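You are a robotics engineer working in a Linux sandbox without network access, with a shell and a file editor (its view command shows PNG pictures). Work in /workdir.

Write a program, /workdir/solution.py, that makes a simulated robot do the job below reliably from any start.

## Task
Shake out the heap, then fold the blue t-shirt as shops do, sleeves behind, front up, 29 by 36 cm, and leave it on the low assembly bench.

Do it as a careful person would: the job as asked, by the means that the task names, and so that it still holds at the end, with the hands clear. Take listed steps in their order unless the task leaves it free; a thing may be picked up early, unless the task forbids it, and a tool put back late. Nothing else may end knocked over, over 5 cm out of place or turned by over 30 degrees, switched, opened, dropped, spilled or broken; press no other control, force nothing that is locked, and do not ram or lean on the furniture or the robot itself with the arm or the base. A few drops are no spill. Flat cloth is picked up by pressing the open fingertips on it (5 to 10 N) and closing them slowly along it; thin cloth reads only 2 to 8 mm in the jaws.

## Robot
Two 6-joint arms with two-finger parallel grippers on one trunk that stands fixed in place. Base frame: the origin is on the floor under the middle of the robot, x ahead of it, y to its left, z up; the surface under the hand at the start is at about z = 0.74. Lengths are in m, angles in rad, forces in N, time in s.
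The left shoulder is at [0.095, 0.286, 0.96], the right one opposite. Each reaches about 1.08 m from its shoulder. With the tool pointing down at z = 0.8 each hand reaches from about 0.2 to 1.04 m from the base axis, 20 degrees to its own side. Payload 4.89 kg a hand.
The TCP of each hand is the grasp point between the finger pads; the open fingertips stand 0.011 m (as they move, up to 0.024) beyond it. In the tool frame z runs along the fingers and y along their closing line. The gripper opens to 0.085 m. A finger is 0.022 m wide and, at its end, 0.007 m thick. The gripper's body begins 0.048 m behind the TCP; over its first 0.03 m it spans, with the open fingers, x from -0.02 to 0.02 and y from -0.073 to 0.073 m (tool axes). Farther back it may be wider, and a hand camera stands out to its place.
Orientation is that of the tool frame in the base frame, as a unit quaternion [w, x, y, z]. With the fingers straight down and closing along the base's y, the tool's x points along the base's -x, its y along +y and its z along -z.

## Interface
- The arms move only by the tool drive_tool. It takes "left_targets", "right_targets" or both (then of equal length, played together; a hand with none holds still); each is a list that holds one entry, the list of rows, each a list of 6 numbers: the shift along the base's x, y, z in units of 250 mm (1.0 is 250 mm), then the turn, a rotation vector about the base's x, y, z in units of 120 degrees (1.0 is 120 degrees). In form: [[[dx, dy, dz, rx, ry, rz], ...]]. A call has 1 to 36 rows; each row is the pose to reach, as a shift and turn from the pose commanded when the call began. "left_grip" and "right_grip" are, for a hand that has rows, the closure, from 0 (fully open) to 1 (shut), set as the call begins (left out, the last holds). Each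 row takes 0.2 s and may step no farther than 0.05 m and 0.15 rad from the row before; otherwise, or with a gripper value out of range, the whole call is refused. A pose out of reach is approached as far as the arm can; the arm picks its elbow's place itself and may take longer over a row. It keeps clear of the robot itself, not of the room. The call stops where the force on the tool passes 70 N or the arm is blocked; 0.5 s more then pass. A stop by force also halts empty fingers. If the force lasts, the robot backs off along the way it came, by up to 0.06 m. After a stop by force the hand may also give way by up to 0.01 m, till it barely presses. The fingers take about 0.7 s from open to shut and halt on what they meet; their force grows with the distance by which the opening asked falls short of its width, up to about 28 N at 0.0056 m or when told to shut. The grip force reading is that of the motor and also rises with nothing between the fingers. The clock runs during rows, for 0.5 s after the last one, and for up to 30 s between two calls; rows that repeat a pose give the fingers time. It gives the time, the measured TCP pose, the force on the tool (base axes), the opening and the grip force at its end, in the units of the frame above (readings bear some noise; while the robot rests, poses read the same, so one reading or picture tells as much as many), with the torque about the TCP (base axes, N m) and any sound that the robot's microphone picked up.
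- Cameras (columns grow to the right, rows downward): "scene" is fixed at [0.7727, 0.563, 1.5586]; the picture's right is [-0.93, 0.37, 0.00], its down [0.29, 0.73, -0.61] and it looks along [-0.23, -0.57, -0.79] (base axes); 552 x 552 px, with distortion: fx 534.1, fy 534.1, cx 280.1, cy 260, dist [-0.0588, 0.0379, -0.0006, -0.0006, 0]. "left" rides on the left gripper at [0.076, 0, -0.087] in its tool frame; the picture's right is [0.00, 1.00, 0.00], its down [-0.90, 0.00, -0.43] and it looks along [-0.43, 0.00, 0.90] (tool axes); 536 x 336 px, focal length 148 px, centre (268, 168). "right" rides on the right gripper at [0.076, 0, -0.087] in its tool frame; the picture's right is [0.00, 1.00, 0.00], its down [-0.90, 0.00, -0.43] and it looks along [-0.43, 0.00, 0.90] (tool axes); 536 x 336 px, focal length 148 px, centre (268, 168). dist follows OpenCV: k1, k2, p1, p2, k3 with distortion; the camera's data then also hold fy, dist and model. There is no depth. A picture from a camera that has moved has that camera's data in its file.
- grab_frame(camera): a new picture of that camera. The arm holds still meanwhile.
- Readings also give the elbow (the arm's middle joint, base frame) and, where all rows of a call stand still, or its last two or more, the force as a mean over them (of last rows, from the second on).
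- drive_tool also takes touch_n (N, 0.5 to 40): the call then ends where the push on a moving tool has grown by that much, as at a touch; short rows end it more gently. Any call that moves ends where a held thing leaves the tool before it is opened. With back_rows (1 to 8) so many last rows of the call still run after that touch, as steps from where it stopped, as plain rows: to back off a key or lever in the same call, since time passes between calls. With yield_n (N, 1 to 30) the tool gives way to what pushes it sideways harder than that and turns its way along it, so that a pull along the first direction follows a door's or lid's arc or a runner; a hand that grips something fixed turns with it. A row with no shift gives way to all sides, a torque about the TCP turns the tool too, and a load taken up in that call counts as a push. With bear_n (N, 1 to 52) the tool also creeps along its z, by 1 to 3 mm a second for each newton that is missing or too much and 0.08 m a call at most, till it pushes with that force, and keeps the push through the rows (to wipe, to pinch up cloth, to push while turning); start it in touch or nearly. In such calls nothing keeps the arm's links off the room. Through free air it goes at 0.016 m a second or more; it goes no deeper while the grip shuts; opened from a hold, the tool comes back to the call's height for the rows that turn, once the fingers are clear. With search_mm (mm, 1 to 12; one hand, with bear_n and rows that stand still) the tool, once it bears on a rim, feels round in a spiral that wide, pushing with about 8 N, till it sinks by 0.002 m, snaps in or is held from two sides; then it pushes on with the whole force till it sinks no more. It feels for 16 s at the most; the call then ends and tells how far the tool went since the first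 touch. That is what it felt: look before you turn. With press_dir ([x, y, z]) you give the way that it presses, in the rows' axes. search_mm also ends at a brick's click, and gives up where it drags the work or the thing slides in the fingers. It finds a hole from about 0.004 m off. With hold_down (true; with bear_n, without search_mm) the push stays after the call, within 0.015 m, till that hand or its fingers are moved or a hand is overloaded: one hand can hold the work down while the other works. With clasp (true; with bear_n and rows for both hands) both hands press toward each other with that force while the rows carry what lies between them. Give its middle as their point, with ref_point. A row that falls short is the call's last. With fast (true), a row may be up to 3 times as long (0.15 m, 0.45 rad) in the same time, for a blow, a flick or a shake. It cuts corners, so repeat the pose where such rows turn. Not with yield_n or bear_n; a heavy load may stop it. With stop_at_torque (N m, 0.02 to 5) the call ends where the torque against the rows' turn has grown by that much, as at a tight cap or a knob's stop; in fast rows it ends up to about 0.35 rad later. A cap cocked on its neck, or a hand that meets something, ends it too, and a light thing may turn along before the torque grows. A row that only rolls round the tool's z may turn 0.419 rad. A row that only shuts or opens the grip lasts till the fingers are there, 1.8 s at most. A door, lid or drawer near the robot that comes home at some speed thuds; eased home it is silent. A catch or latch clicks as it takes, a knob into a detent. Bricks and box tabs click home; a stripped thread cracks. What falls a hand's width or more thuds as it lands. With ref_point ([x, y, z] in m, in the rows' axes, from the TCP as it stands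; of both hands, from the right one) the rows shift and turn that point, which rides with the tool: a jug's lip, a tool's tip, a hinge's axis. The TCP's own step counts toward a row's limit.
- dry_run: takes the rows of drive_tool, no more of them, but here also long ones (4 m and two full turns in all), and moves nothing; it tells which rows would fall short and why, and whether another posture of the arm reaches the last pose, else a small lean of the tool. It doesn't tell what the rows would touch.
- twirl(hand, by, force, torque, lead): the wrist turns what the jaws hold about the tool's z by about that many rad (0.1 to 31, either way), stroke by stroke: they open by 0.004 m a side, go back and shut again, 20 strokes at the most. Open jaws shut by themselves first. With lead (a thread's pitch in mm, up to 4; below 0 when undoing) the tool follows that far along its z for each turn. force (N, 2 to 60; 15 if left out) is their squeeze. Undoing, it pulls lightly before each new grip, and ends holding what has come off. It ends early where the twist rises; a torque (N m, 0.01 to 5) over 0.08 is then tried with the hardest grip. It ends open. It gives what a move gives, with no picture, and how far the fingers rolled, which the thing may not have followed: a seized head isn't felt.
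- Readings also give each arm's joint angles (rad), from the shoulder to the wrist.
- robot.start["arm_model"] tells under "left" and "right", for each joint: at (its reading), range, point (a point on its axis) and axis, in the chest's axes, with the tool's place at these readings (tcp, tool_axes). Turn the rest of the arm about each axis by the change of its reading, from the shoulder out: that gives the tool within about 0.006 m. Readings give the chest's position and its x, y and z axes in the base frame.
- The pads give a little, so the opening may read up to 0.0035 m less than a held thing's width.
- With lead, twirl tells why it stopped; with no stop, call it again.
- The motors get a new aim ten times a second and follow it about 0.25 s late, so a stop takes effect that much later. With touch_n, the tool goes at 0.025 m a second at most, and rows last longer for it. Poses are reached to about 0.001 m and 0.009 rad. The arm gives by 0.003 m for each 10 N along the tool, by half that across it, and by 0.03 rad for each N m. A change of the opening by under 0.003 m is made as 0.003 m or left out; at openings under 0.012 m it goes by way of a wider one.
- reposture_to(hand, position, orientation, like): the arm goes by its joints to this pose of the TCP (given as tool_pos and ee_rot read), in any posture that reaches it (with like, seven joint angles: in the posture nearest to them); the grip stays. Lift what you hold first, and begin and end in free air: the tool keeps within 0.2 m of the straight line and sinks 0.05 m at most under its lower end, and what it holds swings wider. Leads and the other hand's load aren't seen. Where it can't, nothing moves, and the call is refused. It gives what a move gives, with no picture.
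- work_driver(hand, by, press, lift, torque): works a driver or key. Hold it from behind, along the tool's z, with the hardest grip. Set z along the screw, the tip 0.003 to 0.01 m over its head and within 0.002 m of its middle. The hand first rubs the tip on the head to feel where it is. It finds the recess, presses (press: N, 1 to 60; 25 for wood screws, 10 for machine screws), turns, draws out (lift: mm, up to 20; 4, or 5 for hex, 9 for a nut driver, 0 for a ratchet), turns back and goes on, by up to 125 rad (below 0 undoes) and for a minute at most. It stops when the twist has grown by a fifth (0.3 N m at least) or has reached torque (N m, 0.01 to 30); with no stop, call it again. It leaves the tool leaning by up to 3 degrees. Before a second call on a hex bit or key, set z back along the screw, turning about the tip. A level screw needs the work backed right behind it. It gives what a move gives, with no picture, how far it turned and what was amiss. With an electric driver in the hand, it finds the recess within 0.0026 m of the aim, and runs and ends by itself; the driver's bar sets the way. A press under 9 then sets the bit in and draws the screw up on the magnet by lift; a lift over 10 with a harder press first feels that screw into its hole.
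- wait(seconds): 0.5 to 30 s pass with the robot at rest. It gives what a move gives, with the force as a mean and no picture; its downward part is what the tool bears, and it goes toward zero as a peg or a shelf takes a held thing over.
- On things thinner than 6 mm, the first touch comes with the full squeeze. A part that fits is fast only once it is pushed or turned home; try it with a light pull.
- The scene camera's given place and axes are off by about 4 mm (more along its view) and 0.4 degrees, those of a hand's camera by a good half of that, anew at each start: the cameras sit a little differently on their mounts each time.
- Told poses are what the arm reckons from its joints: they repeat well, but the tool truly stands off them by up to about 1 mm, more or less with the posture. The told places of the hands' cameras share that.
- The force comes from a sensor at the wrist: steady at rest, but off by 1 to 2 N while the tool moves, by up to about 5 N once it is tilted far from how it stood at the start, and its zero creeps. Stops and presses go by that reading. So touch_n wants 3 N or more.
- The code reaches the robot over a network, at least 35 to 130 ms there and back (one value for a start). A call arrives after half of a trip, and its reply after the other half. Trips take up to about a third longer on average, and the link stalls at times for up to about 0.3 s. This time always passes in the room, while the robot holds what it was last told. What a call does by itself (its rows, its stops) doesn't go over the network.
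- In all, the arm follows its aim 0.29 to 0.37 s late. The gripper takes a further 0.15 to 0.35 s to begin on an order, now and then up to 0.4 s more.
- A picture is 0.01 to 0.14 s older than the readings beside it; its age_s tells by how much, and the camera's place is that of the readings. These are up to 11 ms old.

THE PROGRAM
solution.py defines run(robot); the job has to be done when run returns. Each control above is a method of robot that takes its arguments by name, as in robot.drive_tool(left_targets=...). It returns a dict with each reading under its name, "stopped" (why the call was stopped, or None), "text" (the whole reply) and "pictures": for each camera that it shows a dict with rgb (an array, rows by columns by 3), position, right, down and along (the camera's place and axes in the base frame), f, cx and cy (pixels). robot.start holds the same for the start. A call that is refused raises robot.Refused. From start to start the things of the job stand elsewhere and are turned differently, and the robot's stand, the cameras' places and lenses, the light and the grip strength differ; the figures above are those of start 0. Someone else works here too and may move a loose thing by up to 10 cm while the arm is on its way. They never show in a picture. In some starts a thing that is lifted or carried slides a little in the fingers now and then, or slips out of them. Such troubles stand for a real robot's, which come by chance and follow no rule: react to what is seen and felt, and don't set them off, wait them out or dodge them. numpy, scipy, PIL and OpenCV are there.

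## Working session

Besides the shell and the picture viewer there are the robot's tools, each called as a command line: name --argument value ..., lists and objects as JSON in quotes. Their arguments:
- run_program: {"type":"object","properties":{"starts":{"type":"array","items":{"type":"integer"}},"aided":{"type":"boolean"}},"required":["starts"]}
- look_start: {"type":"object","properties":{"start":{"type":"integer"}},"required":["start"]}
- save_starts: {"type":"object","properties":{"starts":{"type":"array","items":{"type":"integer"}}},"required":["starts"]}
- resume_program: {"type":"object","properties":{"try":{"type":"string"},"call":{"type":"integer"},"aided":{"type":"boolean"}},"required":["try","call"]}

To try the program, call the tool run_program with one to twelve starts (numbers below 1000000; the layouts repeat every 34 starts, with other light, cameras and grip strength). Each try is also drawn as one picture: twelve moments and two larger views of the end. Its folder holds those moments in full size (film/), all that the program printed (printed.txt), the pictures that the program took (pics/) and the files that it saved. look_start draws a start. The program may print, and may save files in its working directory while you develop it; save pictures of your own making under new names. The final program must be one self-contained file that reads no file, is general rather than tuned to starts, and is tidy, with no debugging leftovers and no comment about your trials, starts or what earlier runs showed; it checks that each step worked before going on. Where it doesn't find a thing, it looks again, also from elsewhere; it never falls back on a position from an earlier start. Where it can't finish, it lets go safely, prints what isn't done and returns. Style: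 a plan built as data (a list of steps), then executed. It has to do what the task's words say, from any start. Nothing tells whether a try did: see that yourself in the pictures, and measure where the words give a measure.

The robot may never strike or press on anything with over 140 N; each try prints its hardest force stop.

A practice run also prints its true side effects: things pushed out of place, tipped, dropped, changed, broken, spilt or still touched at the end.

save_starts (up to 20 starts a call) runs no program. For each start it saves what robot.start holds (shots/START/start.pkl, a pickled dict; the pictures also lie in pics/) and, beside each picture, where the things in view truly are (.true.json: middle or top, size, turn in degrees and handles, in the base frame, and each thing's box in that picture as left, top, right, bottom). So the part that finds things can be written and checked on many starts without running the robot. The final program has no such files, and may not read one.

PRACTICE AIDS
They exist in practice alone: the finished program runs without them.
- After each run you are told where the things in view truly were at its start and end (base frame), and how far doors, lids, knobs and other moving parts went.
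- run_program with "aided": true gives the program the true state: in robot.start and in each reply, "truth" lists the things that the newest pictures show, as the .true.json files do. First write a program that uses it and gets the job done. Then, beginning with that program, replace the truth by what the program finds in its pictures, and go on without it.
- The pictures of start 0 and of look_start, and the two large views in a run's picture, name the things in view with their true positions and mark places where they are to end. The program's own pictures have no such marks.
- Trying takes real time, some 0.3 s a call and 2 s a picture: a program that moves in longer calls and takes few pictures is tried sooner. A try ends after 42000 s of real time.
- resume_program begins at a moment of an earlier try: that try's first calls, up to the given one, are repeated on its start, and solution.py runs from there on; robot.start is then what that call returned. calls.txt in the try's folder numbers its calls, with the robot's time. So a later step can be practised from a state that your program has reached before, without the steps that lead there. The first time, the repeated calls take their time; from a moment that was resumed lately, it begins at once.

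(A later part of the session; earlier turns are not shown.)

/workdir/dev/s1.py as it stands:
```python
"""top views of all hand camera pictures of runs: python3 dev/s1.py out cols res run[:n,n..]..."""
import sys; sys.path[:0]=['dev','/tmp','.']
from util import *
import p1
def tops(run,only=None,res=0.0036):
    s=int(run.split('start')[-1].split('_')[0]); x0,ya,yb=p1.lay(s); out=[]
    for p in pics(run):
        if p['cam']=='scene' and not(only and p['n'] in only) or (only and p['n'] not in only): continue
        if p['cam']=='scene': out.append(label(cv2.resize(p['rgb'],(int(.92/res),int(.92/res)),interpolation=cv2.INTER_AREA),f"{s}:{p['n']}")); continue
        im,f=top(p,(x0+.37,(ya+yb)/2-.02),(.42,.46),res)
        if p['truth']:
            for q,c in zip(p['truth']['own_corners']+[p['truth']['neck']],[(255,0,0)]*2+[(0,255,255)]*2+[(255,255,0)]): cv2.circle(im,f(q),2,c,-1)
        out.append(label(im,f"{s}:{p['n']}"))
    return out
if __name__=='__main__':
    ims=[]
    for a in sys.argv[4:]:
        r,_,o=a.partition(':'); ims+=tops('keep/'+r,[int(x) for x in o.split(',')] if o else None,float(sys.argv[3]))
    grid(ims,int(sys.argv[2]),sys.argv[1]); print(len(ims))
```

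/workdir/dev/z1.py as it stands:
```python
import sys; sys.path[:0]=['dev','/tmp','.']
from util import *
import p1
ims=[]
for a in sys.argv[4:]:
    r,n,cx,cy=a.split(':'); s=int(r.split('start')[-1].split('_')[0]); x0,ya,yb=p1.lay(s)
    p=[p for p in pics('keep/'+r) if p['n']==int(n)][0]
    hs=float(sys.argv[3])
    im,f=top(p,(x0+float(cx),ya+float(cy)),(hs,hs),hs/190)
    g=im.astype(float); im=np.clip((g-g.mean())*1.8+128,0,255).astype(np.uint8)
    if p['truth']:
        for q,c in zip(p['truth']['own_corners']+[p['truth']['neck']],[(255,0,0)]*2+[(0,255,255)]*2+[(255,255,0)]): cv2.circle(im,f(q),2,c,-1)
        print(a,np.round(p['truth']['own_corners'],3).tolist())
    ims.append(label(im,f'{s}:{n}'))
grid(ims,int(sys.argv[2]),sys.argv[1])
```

run_program --starts '[3,12,29,30,1,16]' --aided true

```text
start 3: the program ran to its end; ended at 246 s after 112 calls; force stops 0; side effects: none; picture: runs/012_start3/film.png
truly, at the start (base frame, m): low assembly bench top [0.635, 0.38, 0.74], turned -90.0 degrees; blue work t-shirt middle [0.494, 0.272, 0.785], its own corners (two of the hem, then the upper outer ends) [[0.594, 0.227, 0.742], [0.559, 0.247, 0.742], [0.591, 0.375, 0.755], [0.58, 0.317, 0.742]], the middle of its top edge [0.427, 0.291, 0.807], 12% lying open; white laundry tote middle [0.524, -0.147, 0.777], turned 178.0 degrees
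truly, at the end (base frame, m): low assembly bench top [0.635, 0.38, 0.74], turned -90.0 degrees; blue work t-shirt middle [0.731, 0.399, 0.749], its own corners (two of the hem, then the upper outer ends) [[0.886, 0.747, 0.766], [0.599, 0.512, 0.746], [0.898, 0.039, 0.742], [0.466, 0.554, 0.745]], the middle of its top edge [0.601, 0.2, 0.742], 52% lying open; white laundry tote middle [0.524, -0.147, 0.777], turned 178.0 degrees
2 s: shake out the heap
53 s: shake out the heap
106 s: spread the sleeves
137 s: shake out the heap
188 s: spread the sleeves
218 s: spread the sleeves
CRASH ^^^^^^^^^^^^^^^^^^^^^^
  File "solution.py", line 837, in next_step
    if _count[step.name]>3 or (PLAN.index(step)<3 and _count[PLAN[3].name]): raise KeyError('dev abort')
                                                                             ^^^^^^^^^^^^^^^^^^^^^^^^^^^
KeyError: 'dev abort'

start 12: the program ran to its end; ended at 136 s after 61 calls; force stops 0; side effects: none; picture: runs/012_start12/film.png
truly, at the start (base frame, m): low assembly bench top [0.635, 0.38, 0.74], turned -90.0 degrees; blue work t-shirt middle [0.492, 0.297, 0.785], its own corners (two of the hem, then the upper outer ends) [[0.363, 0.297, 0.746], [0.501, 0.321, 0.742], [0.39, 0.175, 0.741], [0.414, 0.361, 0.741]], the middle of its top edge [0.622, 0.269, 0.745], 13% lying open; white laundry tote middle [0.506, -0.076, 0.777], turned 170.0 degrees; red plug middle [0.524, 0.838, 0.747], turned -90.0 degrees
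truly, at the end (base frame, m): low assembly bench top [0.635, 0.38, 0.74], turned -90.0 degrees; blue work t-shirt middle [0.51, 0.283, 0.754], its own corners (two of the hem, then the upper outer ends) [[0.374, 0.196, 0.742], [0.396, 0.34, 0.742], [0.481, 0.311, 0.741], [0.47, 0.209, 0.741]], the middle of its top edge [0.355, 0.276, 0.746], 29% lying open; white laundry tote middle [0.506, -0.076, 0.777], turned 170.0 degrees
2 s: shake out the heap
47 s: spread the shoulders
69 s: fold the hem half behind
96 s: fold the right side behind
115 s: fold the left side behind
Done: the shirt lies folded, front up, 31 by 35 cm.

start 29: the program ran to its end; ended at 276 s after 116 calls; force stops 0; side effects: none; picture: runs/012_start29/film.png
truly, at the start (base frame, m): low assembly bench top [0.735, 0.48, 0.74], turned -90.0 degrees; blue work t-shirt middle [0.594, 0.372, 0.785], its own corners (two of the hem, then the upper outer ends) [[0.694, 0.327, 0.742], [0.659, 0.347, 0.742], [0.691, 0.475, 0.755], [0.68, 0.417, 0.742]], the middle of its top edge [0.527, 0.391, 0.807], 12% lying open; white laundry tote middle [0.709, -0.023, 0.777], turned -166.0 degrees
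truly, at the end (base frame, m): low assembly bench top [0.735, 0.48, 0.74], turned -90.0 degrees; blue work t-shirt middle [0.707, 0.46, 0.752], its own corners (two of the hem, then the upper outer ends) [[0.767, 0.684, 0.759], [0.782, 0.233, 0.742], [0.576, 0.212, 0.761], [0.649, 0.661, 0.741]], the middle of its top edge [0.447, 0.456, 0.742], 50% lying open
2 s: shake out the heap
50 s: shake out the heap
102 s: spread the sleeves
136 s: spread the sleeves
167 s: shake out the heap
219 s: spread the sleeves
251 s: spread the shoulders
CRASH ^^^^^^^^^^^^^^^^^^^^^^
  File "solution.py", line 837, in next_step
    if _count[step.name]>3 or (PLAN.index(step)<3 and _count[PLAN[3].name]): raise KeyError('dev abort')
                                                                             ^^^^^^^^^^^^^^^^^^^^^^^^^^^
KeyError: 'dev abort'

start 30: the program ran to its end; ended at 154 s after 68 calls; force stops 0; side effects: none; picture: runs/012_start30/film.png
truly, at the start (base frame, m): low assembly bench top [0.635, 0.43, 0.74], turned -90.0 degrees; blue work t-shirt middle [0.493, 0.322, 0.785], its own corners (two of the hem, then the upper outer ends) [[0.594, 0.277, 0.742], [0.559, 0.298, 0.742], [0.591, 0.425, 0.755], [0.58, 0.367, 0.742]], the middle of its top edge [0.426, 0.341, 0.807], 12% lying open; white laundry tote middle [0.736, -0.007, 0.777], turned 153.0 degrees; red plug middle [0.524, 0.888, 0.747], turned -90.0 degrees
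truly, at the end (base frame, m): low assembly bench top [0.635, 0.43, 0.74], turned -90.0 degrees; blue work t-shirt middle [0.49, 0.394, 0.753], its own corners (two of the hem, then the upper outer ends) [[0.633, 0.605, 0.745], [0.637, 0.311, 0.742], [0.452, 0.355, 0.748], [0.467, 0.559, 0.764]], the middle of its top edge [0.493, 0.318, 0.782], 34% lying open
2 s: shake out the heap
52 s: spread the sleeves
83 s: spread the shoulders
107 s: fold the hem half behind
134 s: fold the right side behind
CRASH ^^^^^^^^^^^^^^^^^^^^^^
  File "solution.py", line 837, in next_step
    if _count[step.name]>3 or (PLAN.index(step)<3 and _count[PLAN[3].name]): raise KeyError('dev abort')
                                                                             ^^^^^^^^^^^^^^^^^^^^^^^^^^^
KeyError: 'dev abort'

start 1: the program ran to its end; ended at 184 s after 88 calls; force stops 0; side effects: none; picture: runs/012_start1/film.png
truly, at the start (base frame, m): low assembly bench top [0.685, 0.28, 0.74], turned -90.0 degrees; blue work t-shirt middle [0.542, 0.197, 0.785], its own corners (two of the hem, then the upper outer ends) [[0.413, 0.197, 0.746], [0.551, 0.221, 0.742], [0.44, 0.075, 0.741], [0.464, 0.261, 0.741]], the middle of its top edge [0.672, 0.169, 0.745], 13% lying open; white laundry tote middle [0.633, -0.179, 0.777], turned -158.0 degrees; red plug middle [0.574, 0.738, 0.747], turned -90.0 degrees
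truly, at the end (base frame, m): low assembly bench top [0.685, 0.28, 0.74], turned -90.0 degrees; blue work t-shirt middle [0.589, 0.18, 0.755], its own corners (two of the hem, then the upper outer ends) [[0.469, 0.157, 0.751], [0.442, 0.256, 0.742], [0.66, 0.276, 0.757], [0.623, 0.054, 0.76]], the middle of its top edge [0.43, 0.193, 0.746], 29% lying open; white laundry tote middle [0.633, -0.179, 0.777], turned -158.0 degrees
2 s: shake out the heap
49 s: spread the sleeves
78 s: spread the shoulders
103 s: fold the hem half behind
128 s: fold the right side behind
147 s: fold the left side behind
165 s: fold the right side behind
Done: the shirt lies folded, front up, 32 by 35 cm.

start 16: the program ran to its end; ended at 194 s after 86 calls; force stops 0; side effects: none; picture: runs/012_start16/film.png
truly, at the start (base frame, m): low assembly bench top [0.635, 0.38, 0.74], turned -90.0 degrees; blue work t-shirt middle [0.492, 0.297, 0.785], its own corners (two of the hem, then the upper outer ends) [[0.363, 0.297, 0.746], [0.501, 0.321, 0.742], [0.39, 0.175, 0.741], [0.414, 0.361, 0.741]], the middle of its top edge [0.622, 0.269, 0.745], 13% lying open; white laundry tote middle [0.749, -0.109, 0.777], turned -159.0 degrees
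truly, at the end (base frame, m): low assembly bench top [0.635, 0.38, 0.74], turned -90.0 degrees; blue work t-shirt middle [0.524, 0.241, 0.756], its own corners (two of the hem, then the upper outer ends) [[0.401, 0.219, 0.742], [0.404, 0.271, 0.748], [0.516, 0.246, 0.741], [0.54, 0.152, 0.749]], the middle of its top edge [0.366, 0.277, 0.758], 28% lying open
2 s: shake out the heap
54 s: spread the sleeves
85 s: spread the shoulders
110 s: fold the hem half behind
137 s: fold the right side behind
156 s: fold the right side behind
176 s: fold the left side behind
CRASH ^^^^^^^^^^^^^^^^^^^^^^
  File "solution.py", line 837, in next_step
    if _count[step.name]>3 or (PLAN.index(step)<3 and _count[PLAN[3].name]): raise KeyError('dev abort')
                                                                             ^^^^^^^^^^^^^^^^^^^^^^^^^^^
KeyError: 'dev abort'
```

```bash
cd /workdir; cat > keep.sh <<'E'
cd /workdir; for d in runs/$1_*; do mkdir -p keep/$(basename $d); cp -r $d/pics $d/rec.pkl $d/log.txt keep/$(basename $d)/; done
E
sh keep.sh 012; python3 dev/s1.py v/a.png 8 0.0039 012_start12 012_start1 012_start16 012_start30; python3 dev/s1.py v/b.png 8 0.0039 012_start3 012_start29
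```

```text
36
27
```

View /workdir/v/a.png

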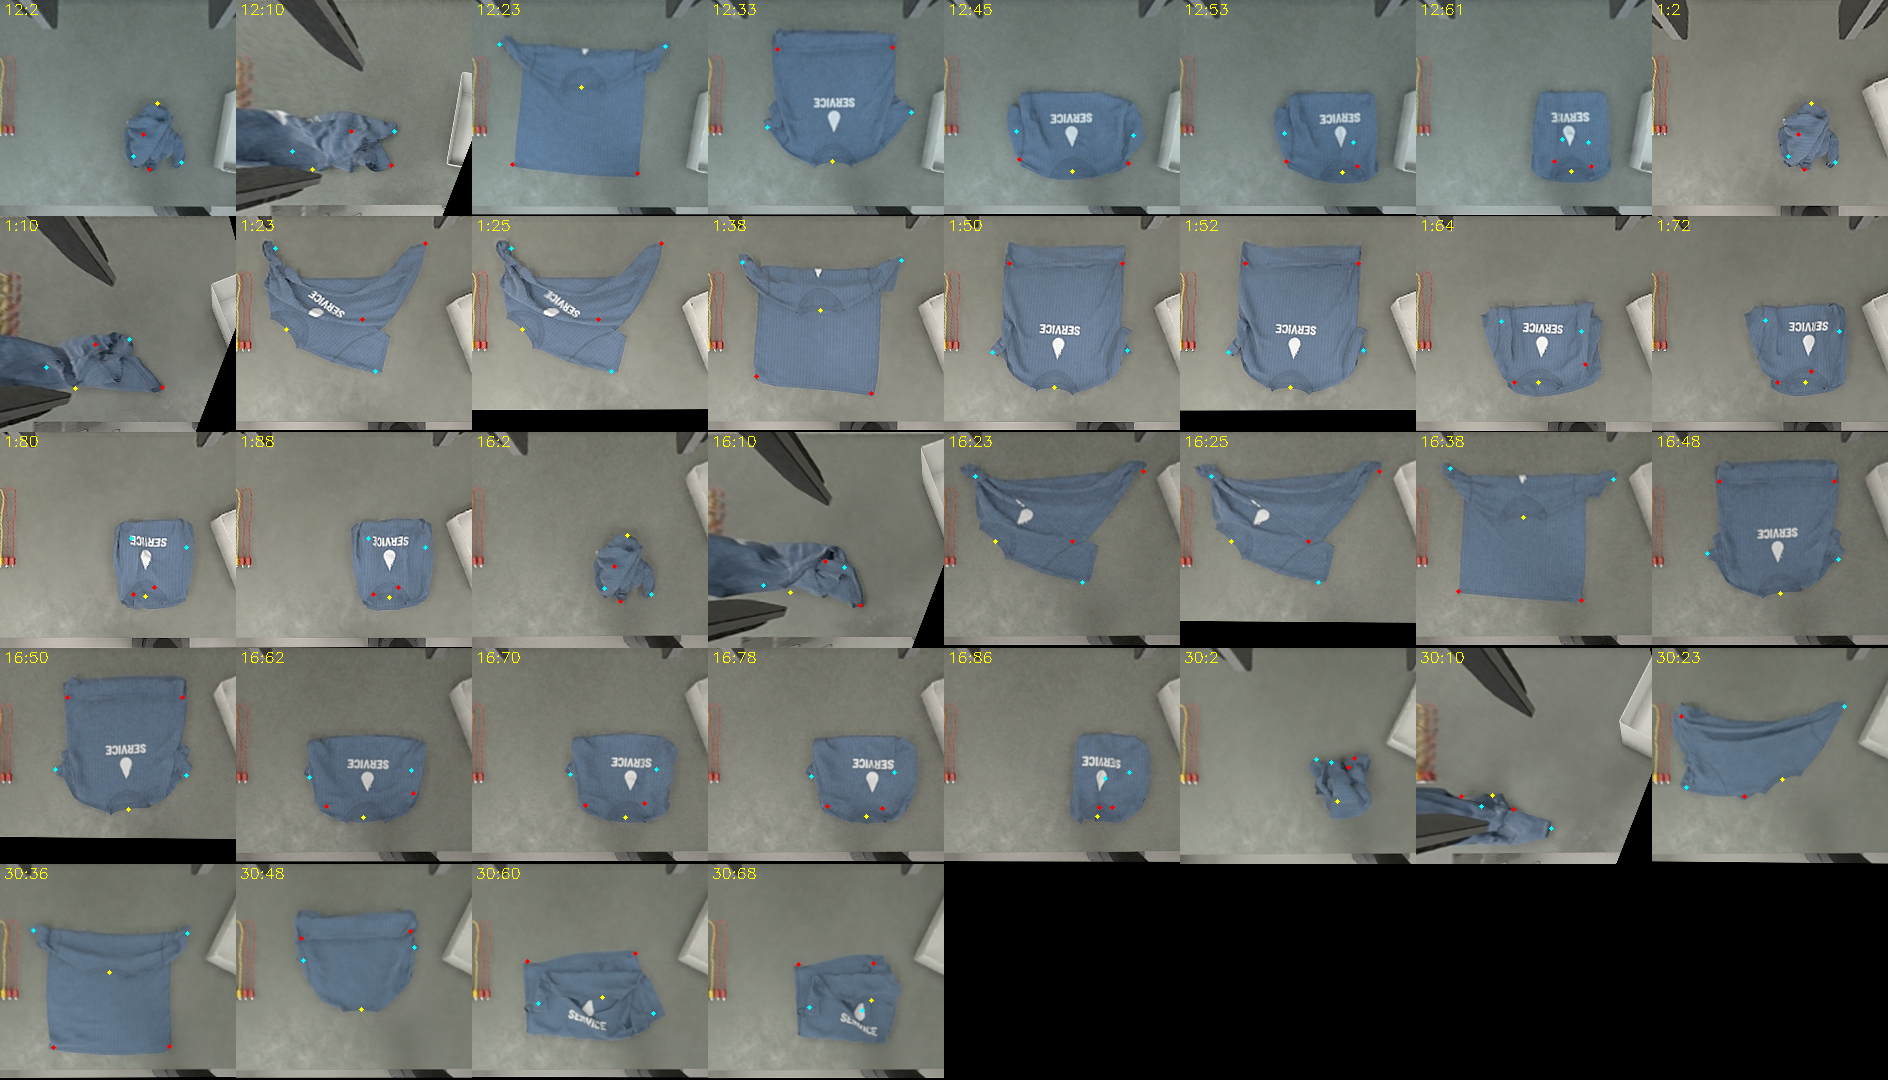

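View /workdir/v/b.png

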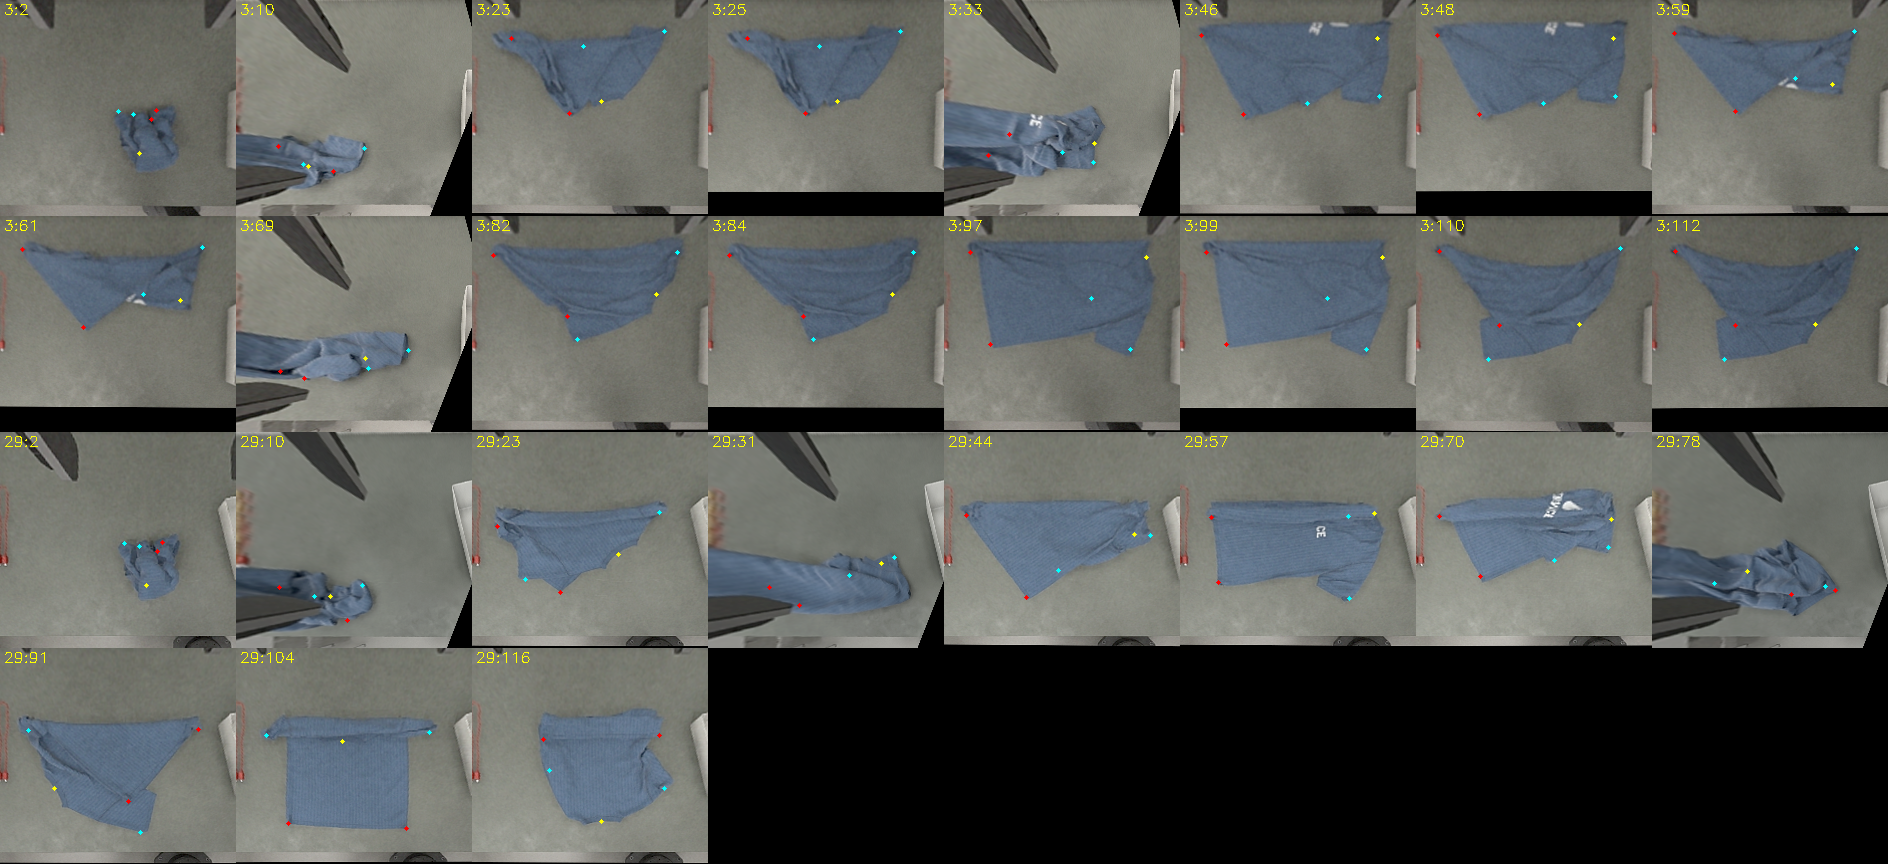

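```bash
cd /workdir; python3 dev/z1.py v/a.png 5 0.32 012_start12:33:.35:.33 012_start12:45:.3:.33 012_start12:53:.3:.3 012_start12:61:.3:.3 012_start30:48:.35:.33 012_start1:50:.35:.33 012_start1:64:.3:.33 012_start1:72:.3:.3 012_start1:80:.3:.3 012_start30:60:.3:.33 012_start16:48:.35:.33 012_start16:62:.3:.33 012_start16:70:.3:.3 012_start16:86:.3:.3 012_start29:116:.35:.33 > /dev/null; sed -n 30,100p runs/012_start12/log.txt | cut -c1-220; grep -A22 "STEP fold the hem" runs/012_start30/log.txt | cut -c1-220
```

```text
24 [2773] t=49.4 pinch n=9 L(0.398 0.694 0.769) w50.3 F(-0.3 -0.5 0.3) R(0.360 0.255 0.770) w50.0 F(0.0 -0.6 0.6) 
25 [2830] t=50.7 pinch n=3 L(0.398 0.694 0.763) w50.3 F(-0.6 -0.2 3.0) R(0.361 0.255 0.764) w50.0 F(-0.8 -0.7 5.1) 
26 [3174] t=56.4 pinch n=1 L(0.398 0.693 0.766) w4.4 F(-0.2 -2.6 2.4) R(0.361 0.256 0.766) w3.2 F(0.0 1.0 9.5) 
27 [3319] t=59.0 spread/lift n=9 L(0.310 0.604 1.457) w4.4 F(0.0 -1.5 -0.6) R(0.310 0.172 1.457) w3.2 F(-0.4 0.9 0.1) 
28 pic scene  (0.12, [[0.304, 0.182, 1.433], [0.295, 0.614, 1.426], [0.298, 0.619, 0.9], [0.298, 0.168, 0.904]], [0.369, 0.396, 0.806])
29 [3531] t=63.1 lay/carry n=16 L(0.845 0.602 0.792) w4.4 F(-0.2 -1.2 0.5) R(0.846 0.172 0.791) w3.2 F(-0.2 0.9 1.0) 
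30 [3611] t=64.6 release n=1 L(0.844 0.603 0.791) w40.5 F(-0.7 -0.3 0.4) R(0.845 0.172 0.790) w39.9 F(0.0 -0.4 0.7) 
31 [3660] t=66.1 release n=3 L(0.844 0.603 0.941) w40.5 F(0.0 -0.2 -0.2) R(0.845 0.172 0.870) w39.9 F(0.1 0.0 -0.2) 
32 [3668] t=69.1 survey n=6 L(0.581 0.409 1.359) w85.2 F(-0.3 -0.2 0.1) R(0.421 -0.340 1.101) w85.2 F(0.4 -0.5 -0.1) 
33 pic left survey (0.69, [[0.84, 0.163, 0.751], [0.831, 0.61, 0.746], [0.526, 0.648, 0.758], [0.587, 0.087, 0.741]], [0.396, 0.396, 0.742])
   # STEP fold the hem half behind [0.232 0.061 0.824] area 0.245 print [0.60465134 0.39041379]
   # spots {'left': ([0.455, 0.58], [0.57, 0.38, 0.1, 0.51]), 'right': ([0.463, 0.2], [0.38, 0.55, 0.45, 0.17])}
34 [3755] t=72.7 pinch n=9 L(0.454 0.580 0.768) w50.3 F(-0.4 -0.6 0.2) R(0.462 0.200 0.767) w50.3 F(0.0 -0.5 0.0) 
35 [3833] t=74.0 pinch n=3 L(0.454 0.580 0.763) w50.3 F(-0.5 -0.3 3.1) R(0.463 0.201 0.763) w50.8 F(-0.6 0.3 7.6) 
36 [4306] t=79.7 pinch n=1 L(0.455 0.580 0.766) w3.2 F(-2.5 -2.7 13.7) R(0.463 0.201 0.767) w4.1 F(0.7 1.0 6.4) 
37 [4467] t=82.4 spread/lift n=9 L(0.331 0.566 1.427) w3.2 F(-0.2 -0.7 -1.1) R(0.331 0.196 1.427) w3.6 F(-0.4 0.6 -0.1) 
38 [4549] t=84.1 spread/stretch/carry n=2 L(0.331 0.582 1.427) w3.2 F(-0.5 -3.3 -0.3) R(0.332 0.181 1.427) w3.6 F(-0.5 3.2 -0.2) STOP stopped in row 2 (right hand): the force on the tool changed by as muc 
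39 [4587] t=85.0 spread/stretch/carry n=1 L(0.331 0.576 1.428) w3.2 F(-0.3 -1.7 -0.7) R(0.332 0.186 1.428) w3.6 F(0.2 1.5 0.0) 
40 pic scene  (0.14, [[0.402, 0.176, 0.811], [0.412, 0.588, 0.819], [0.302, 0.622, 1.273], [0.3, 0.167, 1.273]], [0.284, 0.387, 1.398])
41 [4868] t=90.2 lay/carry n=21 L(0.401 0.576 0.775) w3.2 F(0.1 -3.3 0.9) R(0.402 0.185 0.775) w3.6 F(1.1 2.6 0.5) 
42 [4962] t=91.7 release n=1 L(0.402 0.576 0.775) w39.9 F(0.0 -0.5 0.3) R(0.402 0.186 0.774) w39.6 F(0.3 -0.4 -0.1) 
43 [5013] t=93.0 release n=3 L(0.402 0.577 0.939) w39.9 F(0.1 -0.4 -0.3) R(0.402 0.186 0.870) w39.6 F(-0.1 -0.5 0.1) 
44 [5020] t=95.7 survey n=5 L(0.581 0.412 1.360) w85.2 F(0.0 -0.2 0.1) R(0.421 -0.340 1.100) w85.2 F(-0.6 -0.6 0.5) 
45 pic left survey (0.44, [[0.389, 0.161, 0.742], [0.404, 0.589, 0.742], [0.512, 0.598, 0.744], [0.497, 0.144, 0.741]], [0.356, 0.379, 0.757])
   # STEP fold the right side behind [0.232 0.062 0.824] area 0.155 print [0.54466535 0.38422178]
   # spots {'left': ([0.634, 0.254], [0.26, 0.41, 0.36, 0.18]), 'right': ([0.409, 0.254], [0.1, 0.33, 0.36, 0.14])}
46 [5131] t=99.3 pinch n=9 L(0.634 0.255 0.769) w50.3 F(-0.3 -0.1 0.7) R(0.408 0.255 0.768) w50.3 F(0.4 -0.7 1.7) 
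47 [5217] t=100.6 pinch n=3 L(0.634 0.255 0.765) w50.3 F(-1.2 -0.1 4.9) R(0.408 0.255 0.766) w50.3 F(0.7 -0.4 4.7) 
48 [5747] t=106.3 pinch n=1 L(0.634 0.255 0.769) w7.7 F(0.1 -0.3 7.3) R(0.409 0.255 0.769) w7.7 F(0.3 0.3 6.7) 
49 [6031] t=109.7 carry n=13 L(0.634 0.146 0.775) w7.1 F(-0.5 1.7 6.5) R(0.409 0.146 0.775) w7.1 F(0.2 2.0 5.0) 
50 [6237] t=112.1 release n=1 L(0.634 0.145 0.776) w40.5 F(-0.5 -0.4 0.6) R(0.409 0.145 0.776) w40.5 F(-0.3 -0.5 0.6) 
51 [6299] t=113.5 release n=3 L(0.633 0.146 0.938) w40.5 F(0.1 0.0 -0.1) R(0.408 0.146 0.867) w40.5 F(-0.8 -0.7 -0.2) 
52 [6304] t=115.2 survey n=4 L(0.580 0.413 1.359) w85.2 F(0.1 -0.2 0.0) R(0.420 -0.339 1.100) w85.2 F(-0.5 -0.2 0.1) 
53 pic left survey (0.36, [[0.375, 0.191, 0.742], [0.395, 0.467, 0.742], [0.503, 0.476, 0.744], [0.469, 0.204, 0.741]], [0.351, 0.247, 0.746])
   # STEP fold the left side behind [0.232 0.058 0.824] area 0.127 print [0.54505521 0.25797137]
   # spots {'left': ([0.634, 0.385], [0.32, 0.25, 0.16, 0.24]), 'right': ([0.409, 0.388], [0.2, 0.08, 0.13, 0.19])}
54 [6361] t=118.3 pinch n=10 L(0.635 0.385 0.769) w50.3 F(-0.4 0.2 1.9) R(0.409 0.388 0.768) w50.3 F(-0.4 0.1 1.6) 
55 [6441] t=119.6 pinch n=3 L(0.635 0.385 0.767) w50.3 F(-0.8 0.4 4.0) R(0.409 0.388 0.767) w50.3 F(-0.8 -1.0 5.5) 
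56 [6934] t=125.3 pinch n=1 L(0.635 0.385 0.770) w6.0 F(-0.2 -0.1 7.4) R(0.409 0.388 0.771) w6.8 F(0.6 1.2 7.3) 
57 [7279] t=129.2 carry n=15 L(0.634 0.400 0.775) w6.0 F(-0.7 -1.4 3.7) R(0.410 0.403 0.776) w6.0 F(0.3 -2.4 7.5) 
58 [7497] t=131.6 release n=1 L(0.634 0.399 0.774) w39.9 F(-0.2 0.1 1.3) R(0.410 0.403 0.777) w39.9 F(-0.3 -0.4 1.0) 
59 [7576] t=132.9 release n=3 L(0.634 0.399 0.940) w39.9 F(0.2 -0.2 0.2) R(0.410 0.403 0.865) w39.9 F(-0.5 -0.3 0.1) 
60 [7584] t=135.6 survey n=6 L(0.580 0.411 1.360) w84.8 F(0.1 -0.2 -0.2) R(0.419 -0.340 1.100) w85.2 F(-0.5 -0.1 -0.3) 
61 pic left survey (0.29, [[0.374, 0.196, 0.742], [0.396, 0.34, 0.742], [0.481, 0.311, 0.741], [0.47, 0.209, 0.741]], [0.355, 0.276, 0.746])
   # STEP fold the hem half behind [0.232 0.16  0.884] area 0.158 print None
   # spots {'left': ([0.563, 0.663], [0.17, 0.43, 0.43, 0.09]), 'right': ([0.535, 0.323], [0.43, 0.23, 0.17, 0.39])}
49 [5860] t=111.3 pinch n=10 L(0.563 0.663 0.768) w49.9 F(0.3 0.0 0.9) R(0.533 0.323 0.768) w50.4 F(0.6 0.4 0.3) 
50 [5943] t=112.7 pinch n=3 L(0.563 0.663 0.766) w50.4 F(0.5 0.3 3.4) R(0.533 0.324 0.763) w50.7 F(-0.5 0.4 5.6) 
51 [6206] t=116.0 pinch n=1 L(0.563 0.662 0.768) w2.9 F(0.3 -2.0 7.1) R(0.533 0.324 0.766) w3.9 F(-0.4 2.6 6.8) 
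52 [6404] t=119.5 spread/lift n=9 L(0.650 0.645 1.427) w2.9 F(0.4 -2.2 -1.2) R(0.650 0.314 1.426) w3.6 F(0.7 1.3 -2.9) 
53 [6495] t=121.3 spread/stretch/carry n=2 L(0.650 0.660 1.428) w2.9 F(1.0 -5.8 -0.8) R(0.650 0.299 1.425) w3.6 F(0.7 5.1 -2.8) STOP stopped in row 2 (left hand): the force on the tool changed by as much 
54 [6546] t=122.5 spread/stretch/carry n=1 L(0.650 0.655 1.428) w2.9 F(0.8 -2.5 -0.1) R(0.650 0.304 1.426) w3.6 F(1.3 2.9 -1.8) 
55 pic scene  (0.13, [[0.715, 0.71, 0.87], [0.772, 0.378, 0.864], [0.658, 0.313, 1.257], [0.653, 0.649, 1.286]], [0.625, 0.458, 1.347])
56 [6850] t=128.6 lay/carry n=21 L(0.578 0.655 0.777) w2.9 F(-1.9 -2.6 5.3) R(0.578 0.305 0.776) w3.6 F(-1.0 5.0 0.5) 
57 [6992] t=130.6 release n=1 L(0.578 0.655 0.777) w39.5 F(-0.8 -0.8 0.1) R(0.580 0.304 0.775) w40.3 F(-0.5 0.5 0.0) 
58 [7072] t=131.9 release n=3 L(0.581 0.655 0.938) w39.5 F(0.6 -0.3 -0.5) R(0.580 0.304 0.869) w40.3 F(0.0 1.4 -0.8) 
59 [7079] t=134.2 survey n=6 L(0.579 0.491 1.359) w85.3 F(-0.1 -1.2 0.5) R(0.419 -0.340 1.100) w84.8 F(-0.5 1.3 -0.1) 
60 pic left survey (0.45, [[0.645, 0.74, 0.745], [0.674, 0.318, 0.753], [0.442, 0.248, 0.751], [0.48, 0.696, 0.764]], [0.503, 0.449, 0.755])
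   # STEP fold the right side behind [0.232 0.163 0.884] area 0.158 print [0.43435015 0.51551335]
   # spots {'left': ([0.593, 0.371], [0.37, 0.1, 0.19, 0.34]), 'right': ([0.369, 0.391], [0.45, 0.31, 0.16, 0.32])}
61 [7134] t=137.4 pinch n=10 L(0.593 0.371 0.768) w49.9 F(-0.3 0.3 0.6) R(0.370 0.392 0.768) w49.9 F(-0.1 1.3 0.6) 
62 [7224] t=138.7 pinch n=3 L(0.593 0.371 0.767) w50.4 F(-1.5 -0.1 5.7) R(0.370 0.392 0.765) w49.9 F(-0.6 -0.1 6.0) 
63 [7670] t=144.4 pinch n=1 L(0.594 0.372 0.770) w6.5 F(-1.4 0.1 8.1) R(0.371 0.393 0.768) w4.4 F(0.0 0.9 6.5) 
64 [7922] t=148.0 carry n=13 L(0.582 0.250 0.775) w5.7 F(-0.7 2.3 4.8) R(0.358 0.270 0.772) w3.9 F(0.0 2.4 3.5) 
65 [8071] t=150.0 release n=1 L(0.582 0.250 0.775) w40.3 F(0.0 0.5 1.7) R(0.357 0.271 0.772) w40.0 F(0.3 0.5 0.0) 
66 [8158] t=152.3 release n=3 L(0.582 0.251 0.938) w40.3 F(-0.1 0.4 -0.3) R(0.358 0.271 0.870) w40.0 F(-0.5 1.4 -0.3) 
67 [8164] t=154.2 survey n=5 L(0.580 0.493 1.359) w85.3 F(0.7 -0.5 0.0) R(0.420 -0.340 1.100) w85.3 F(0.3 1.6 0.3) 
```

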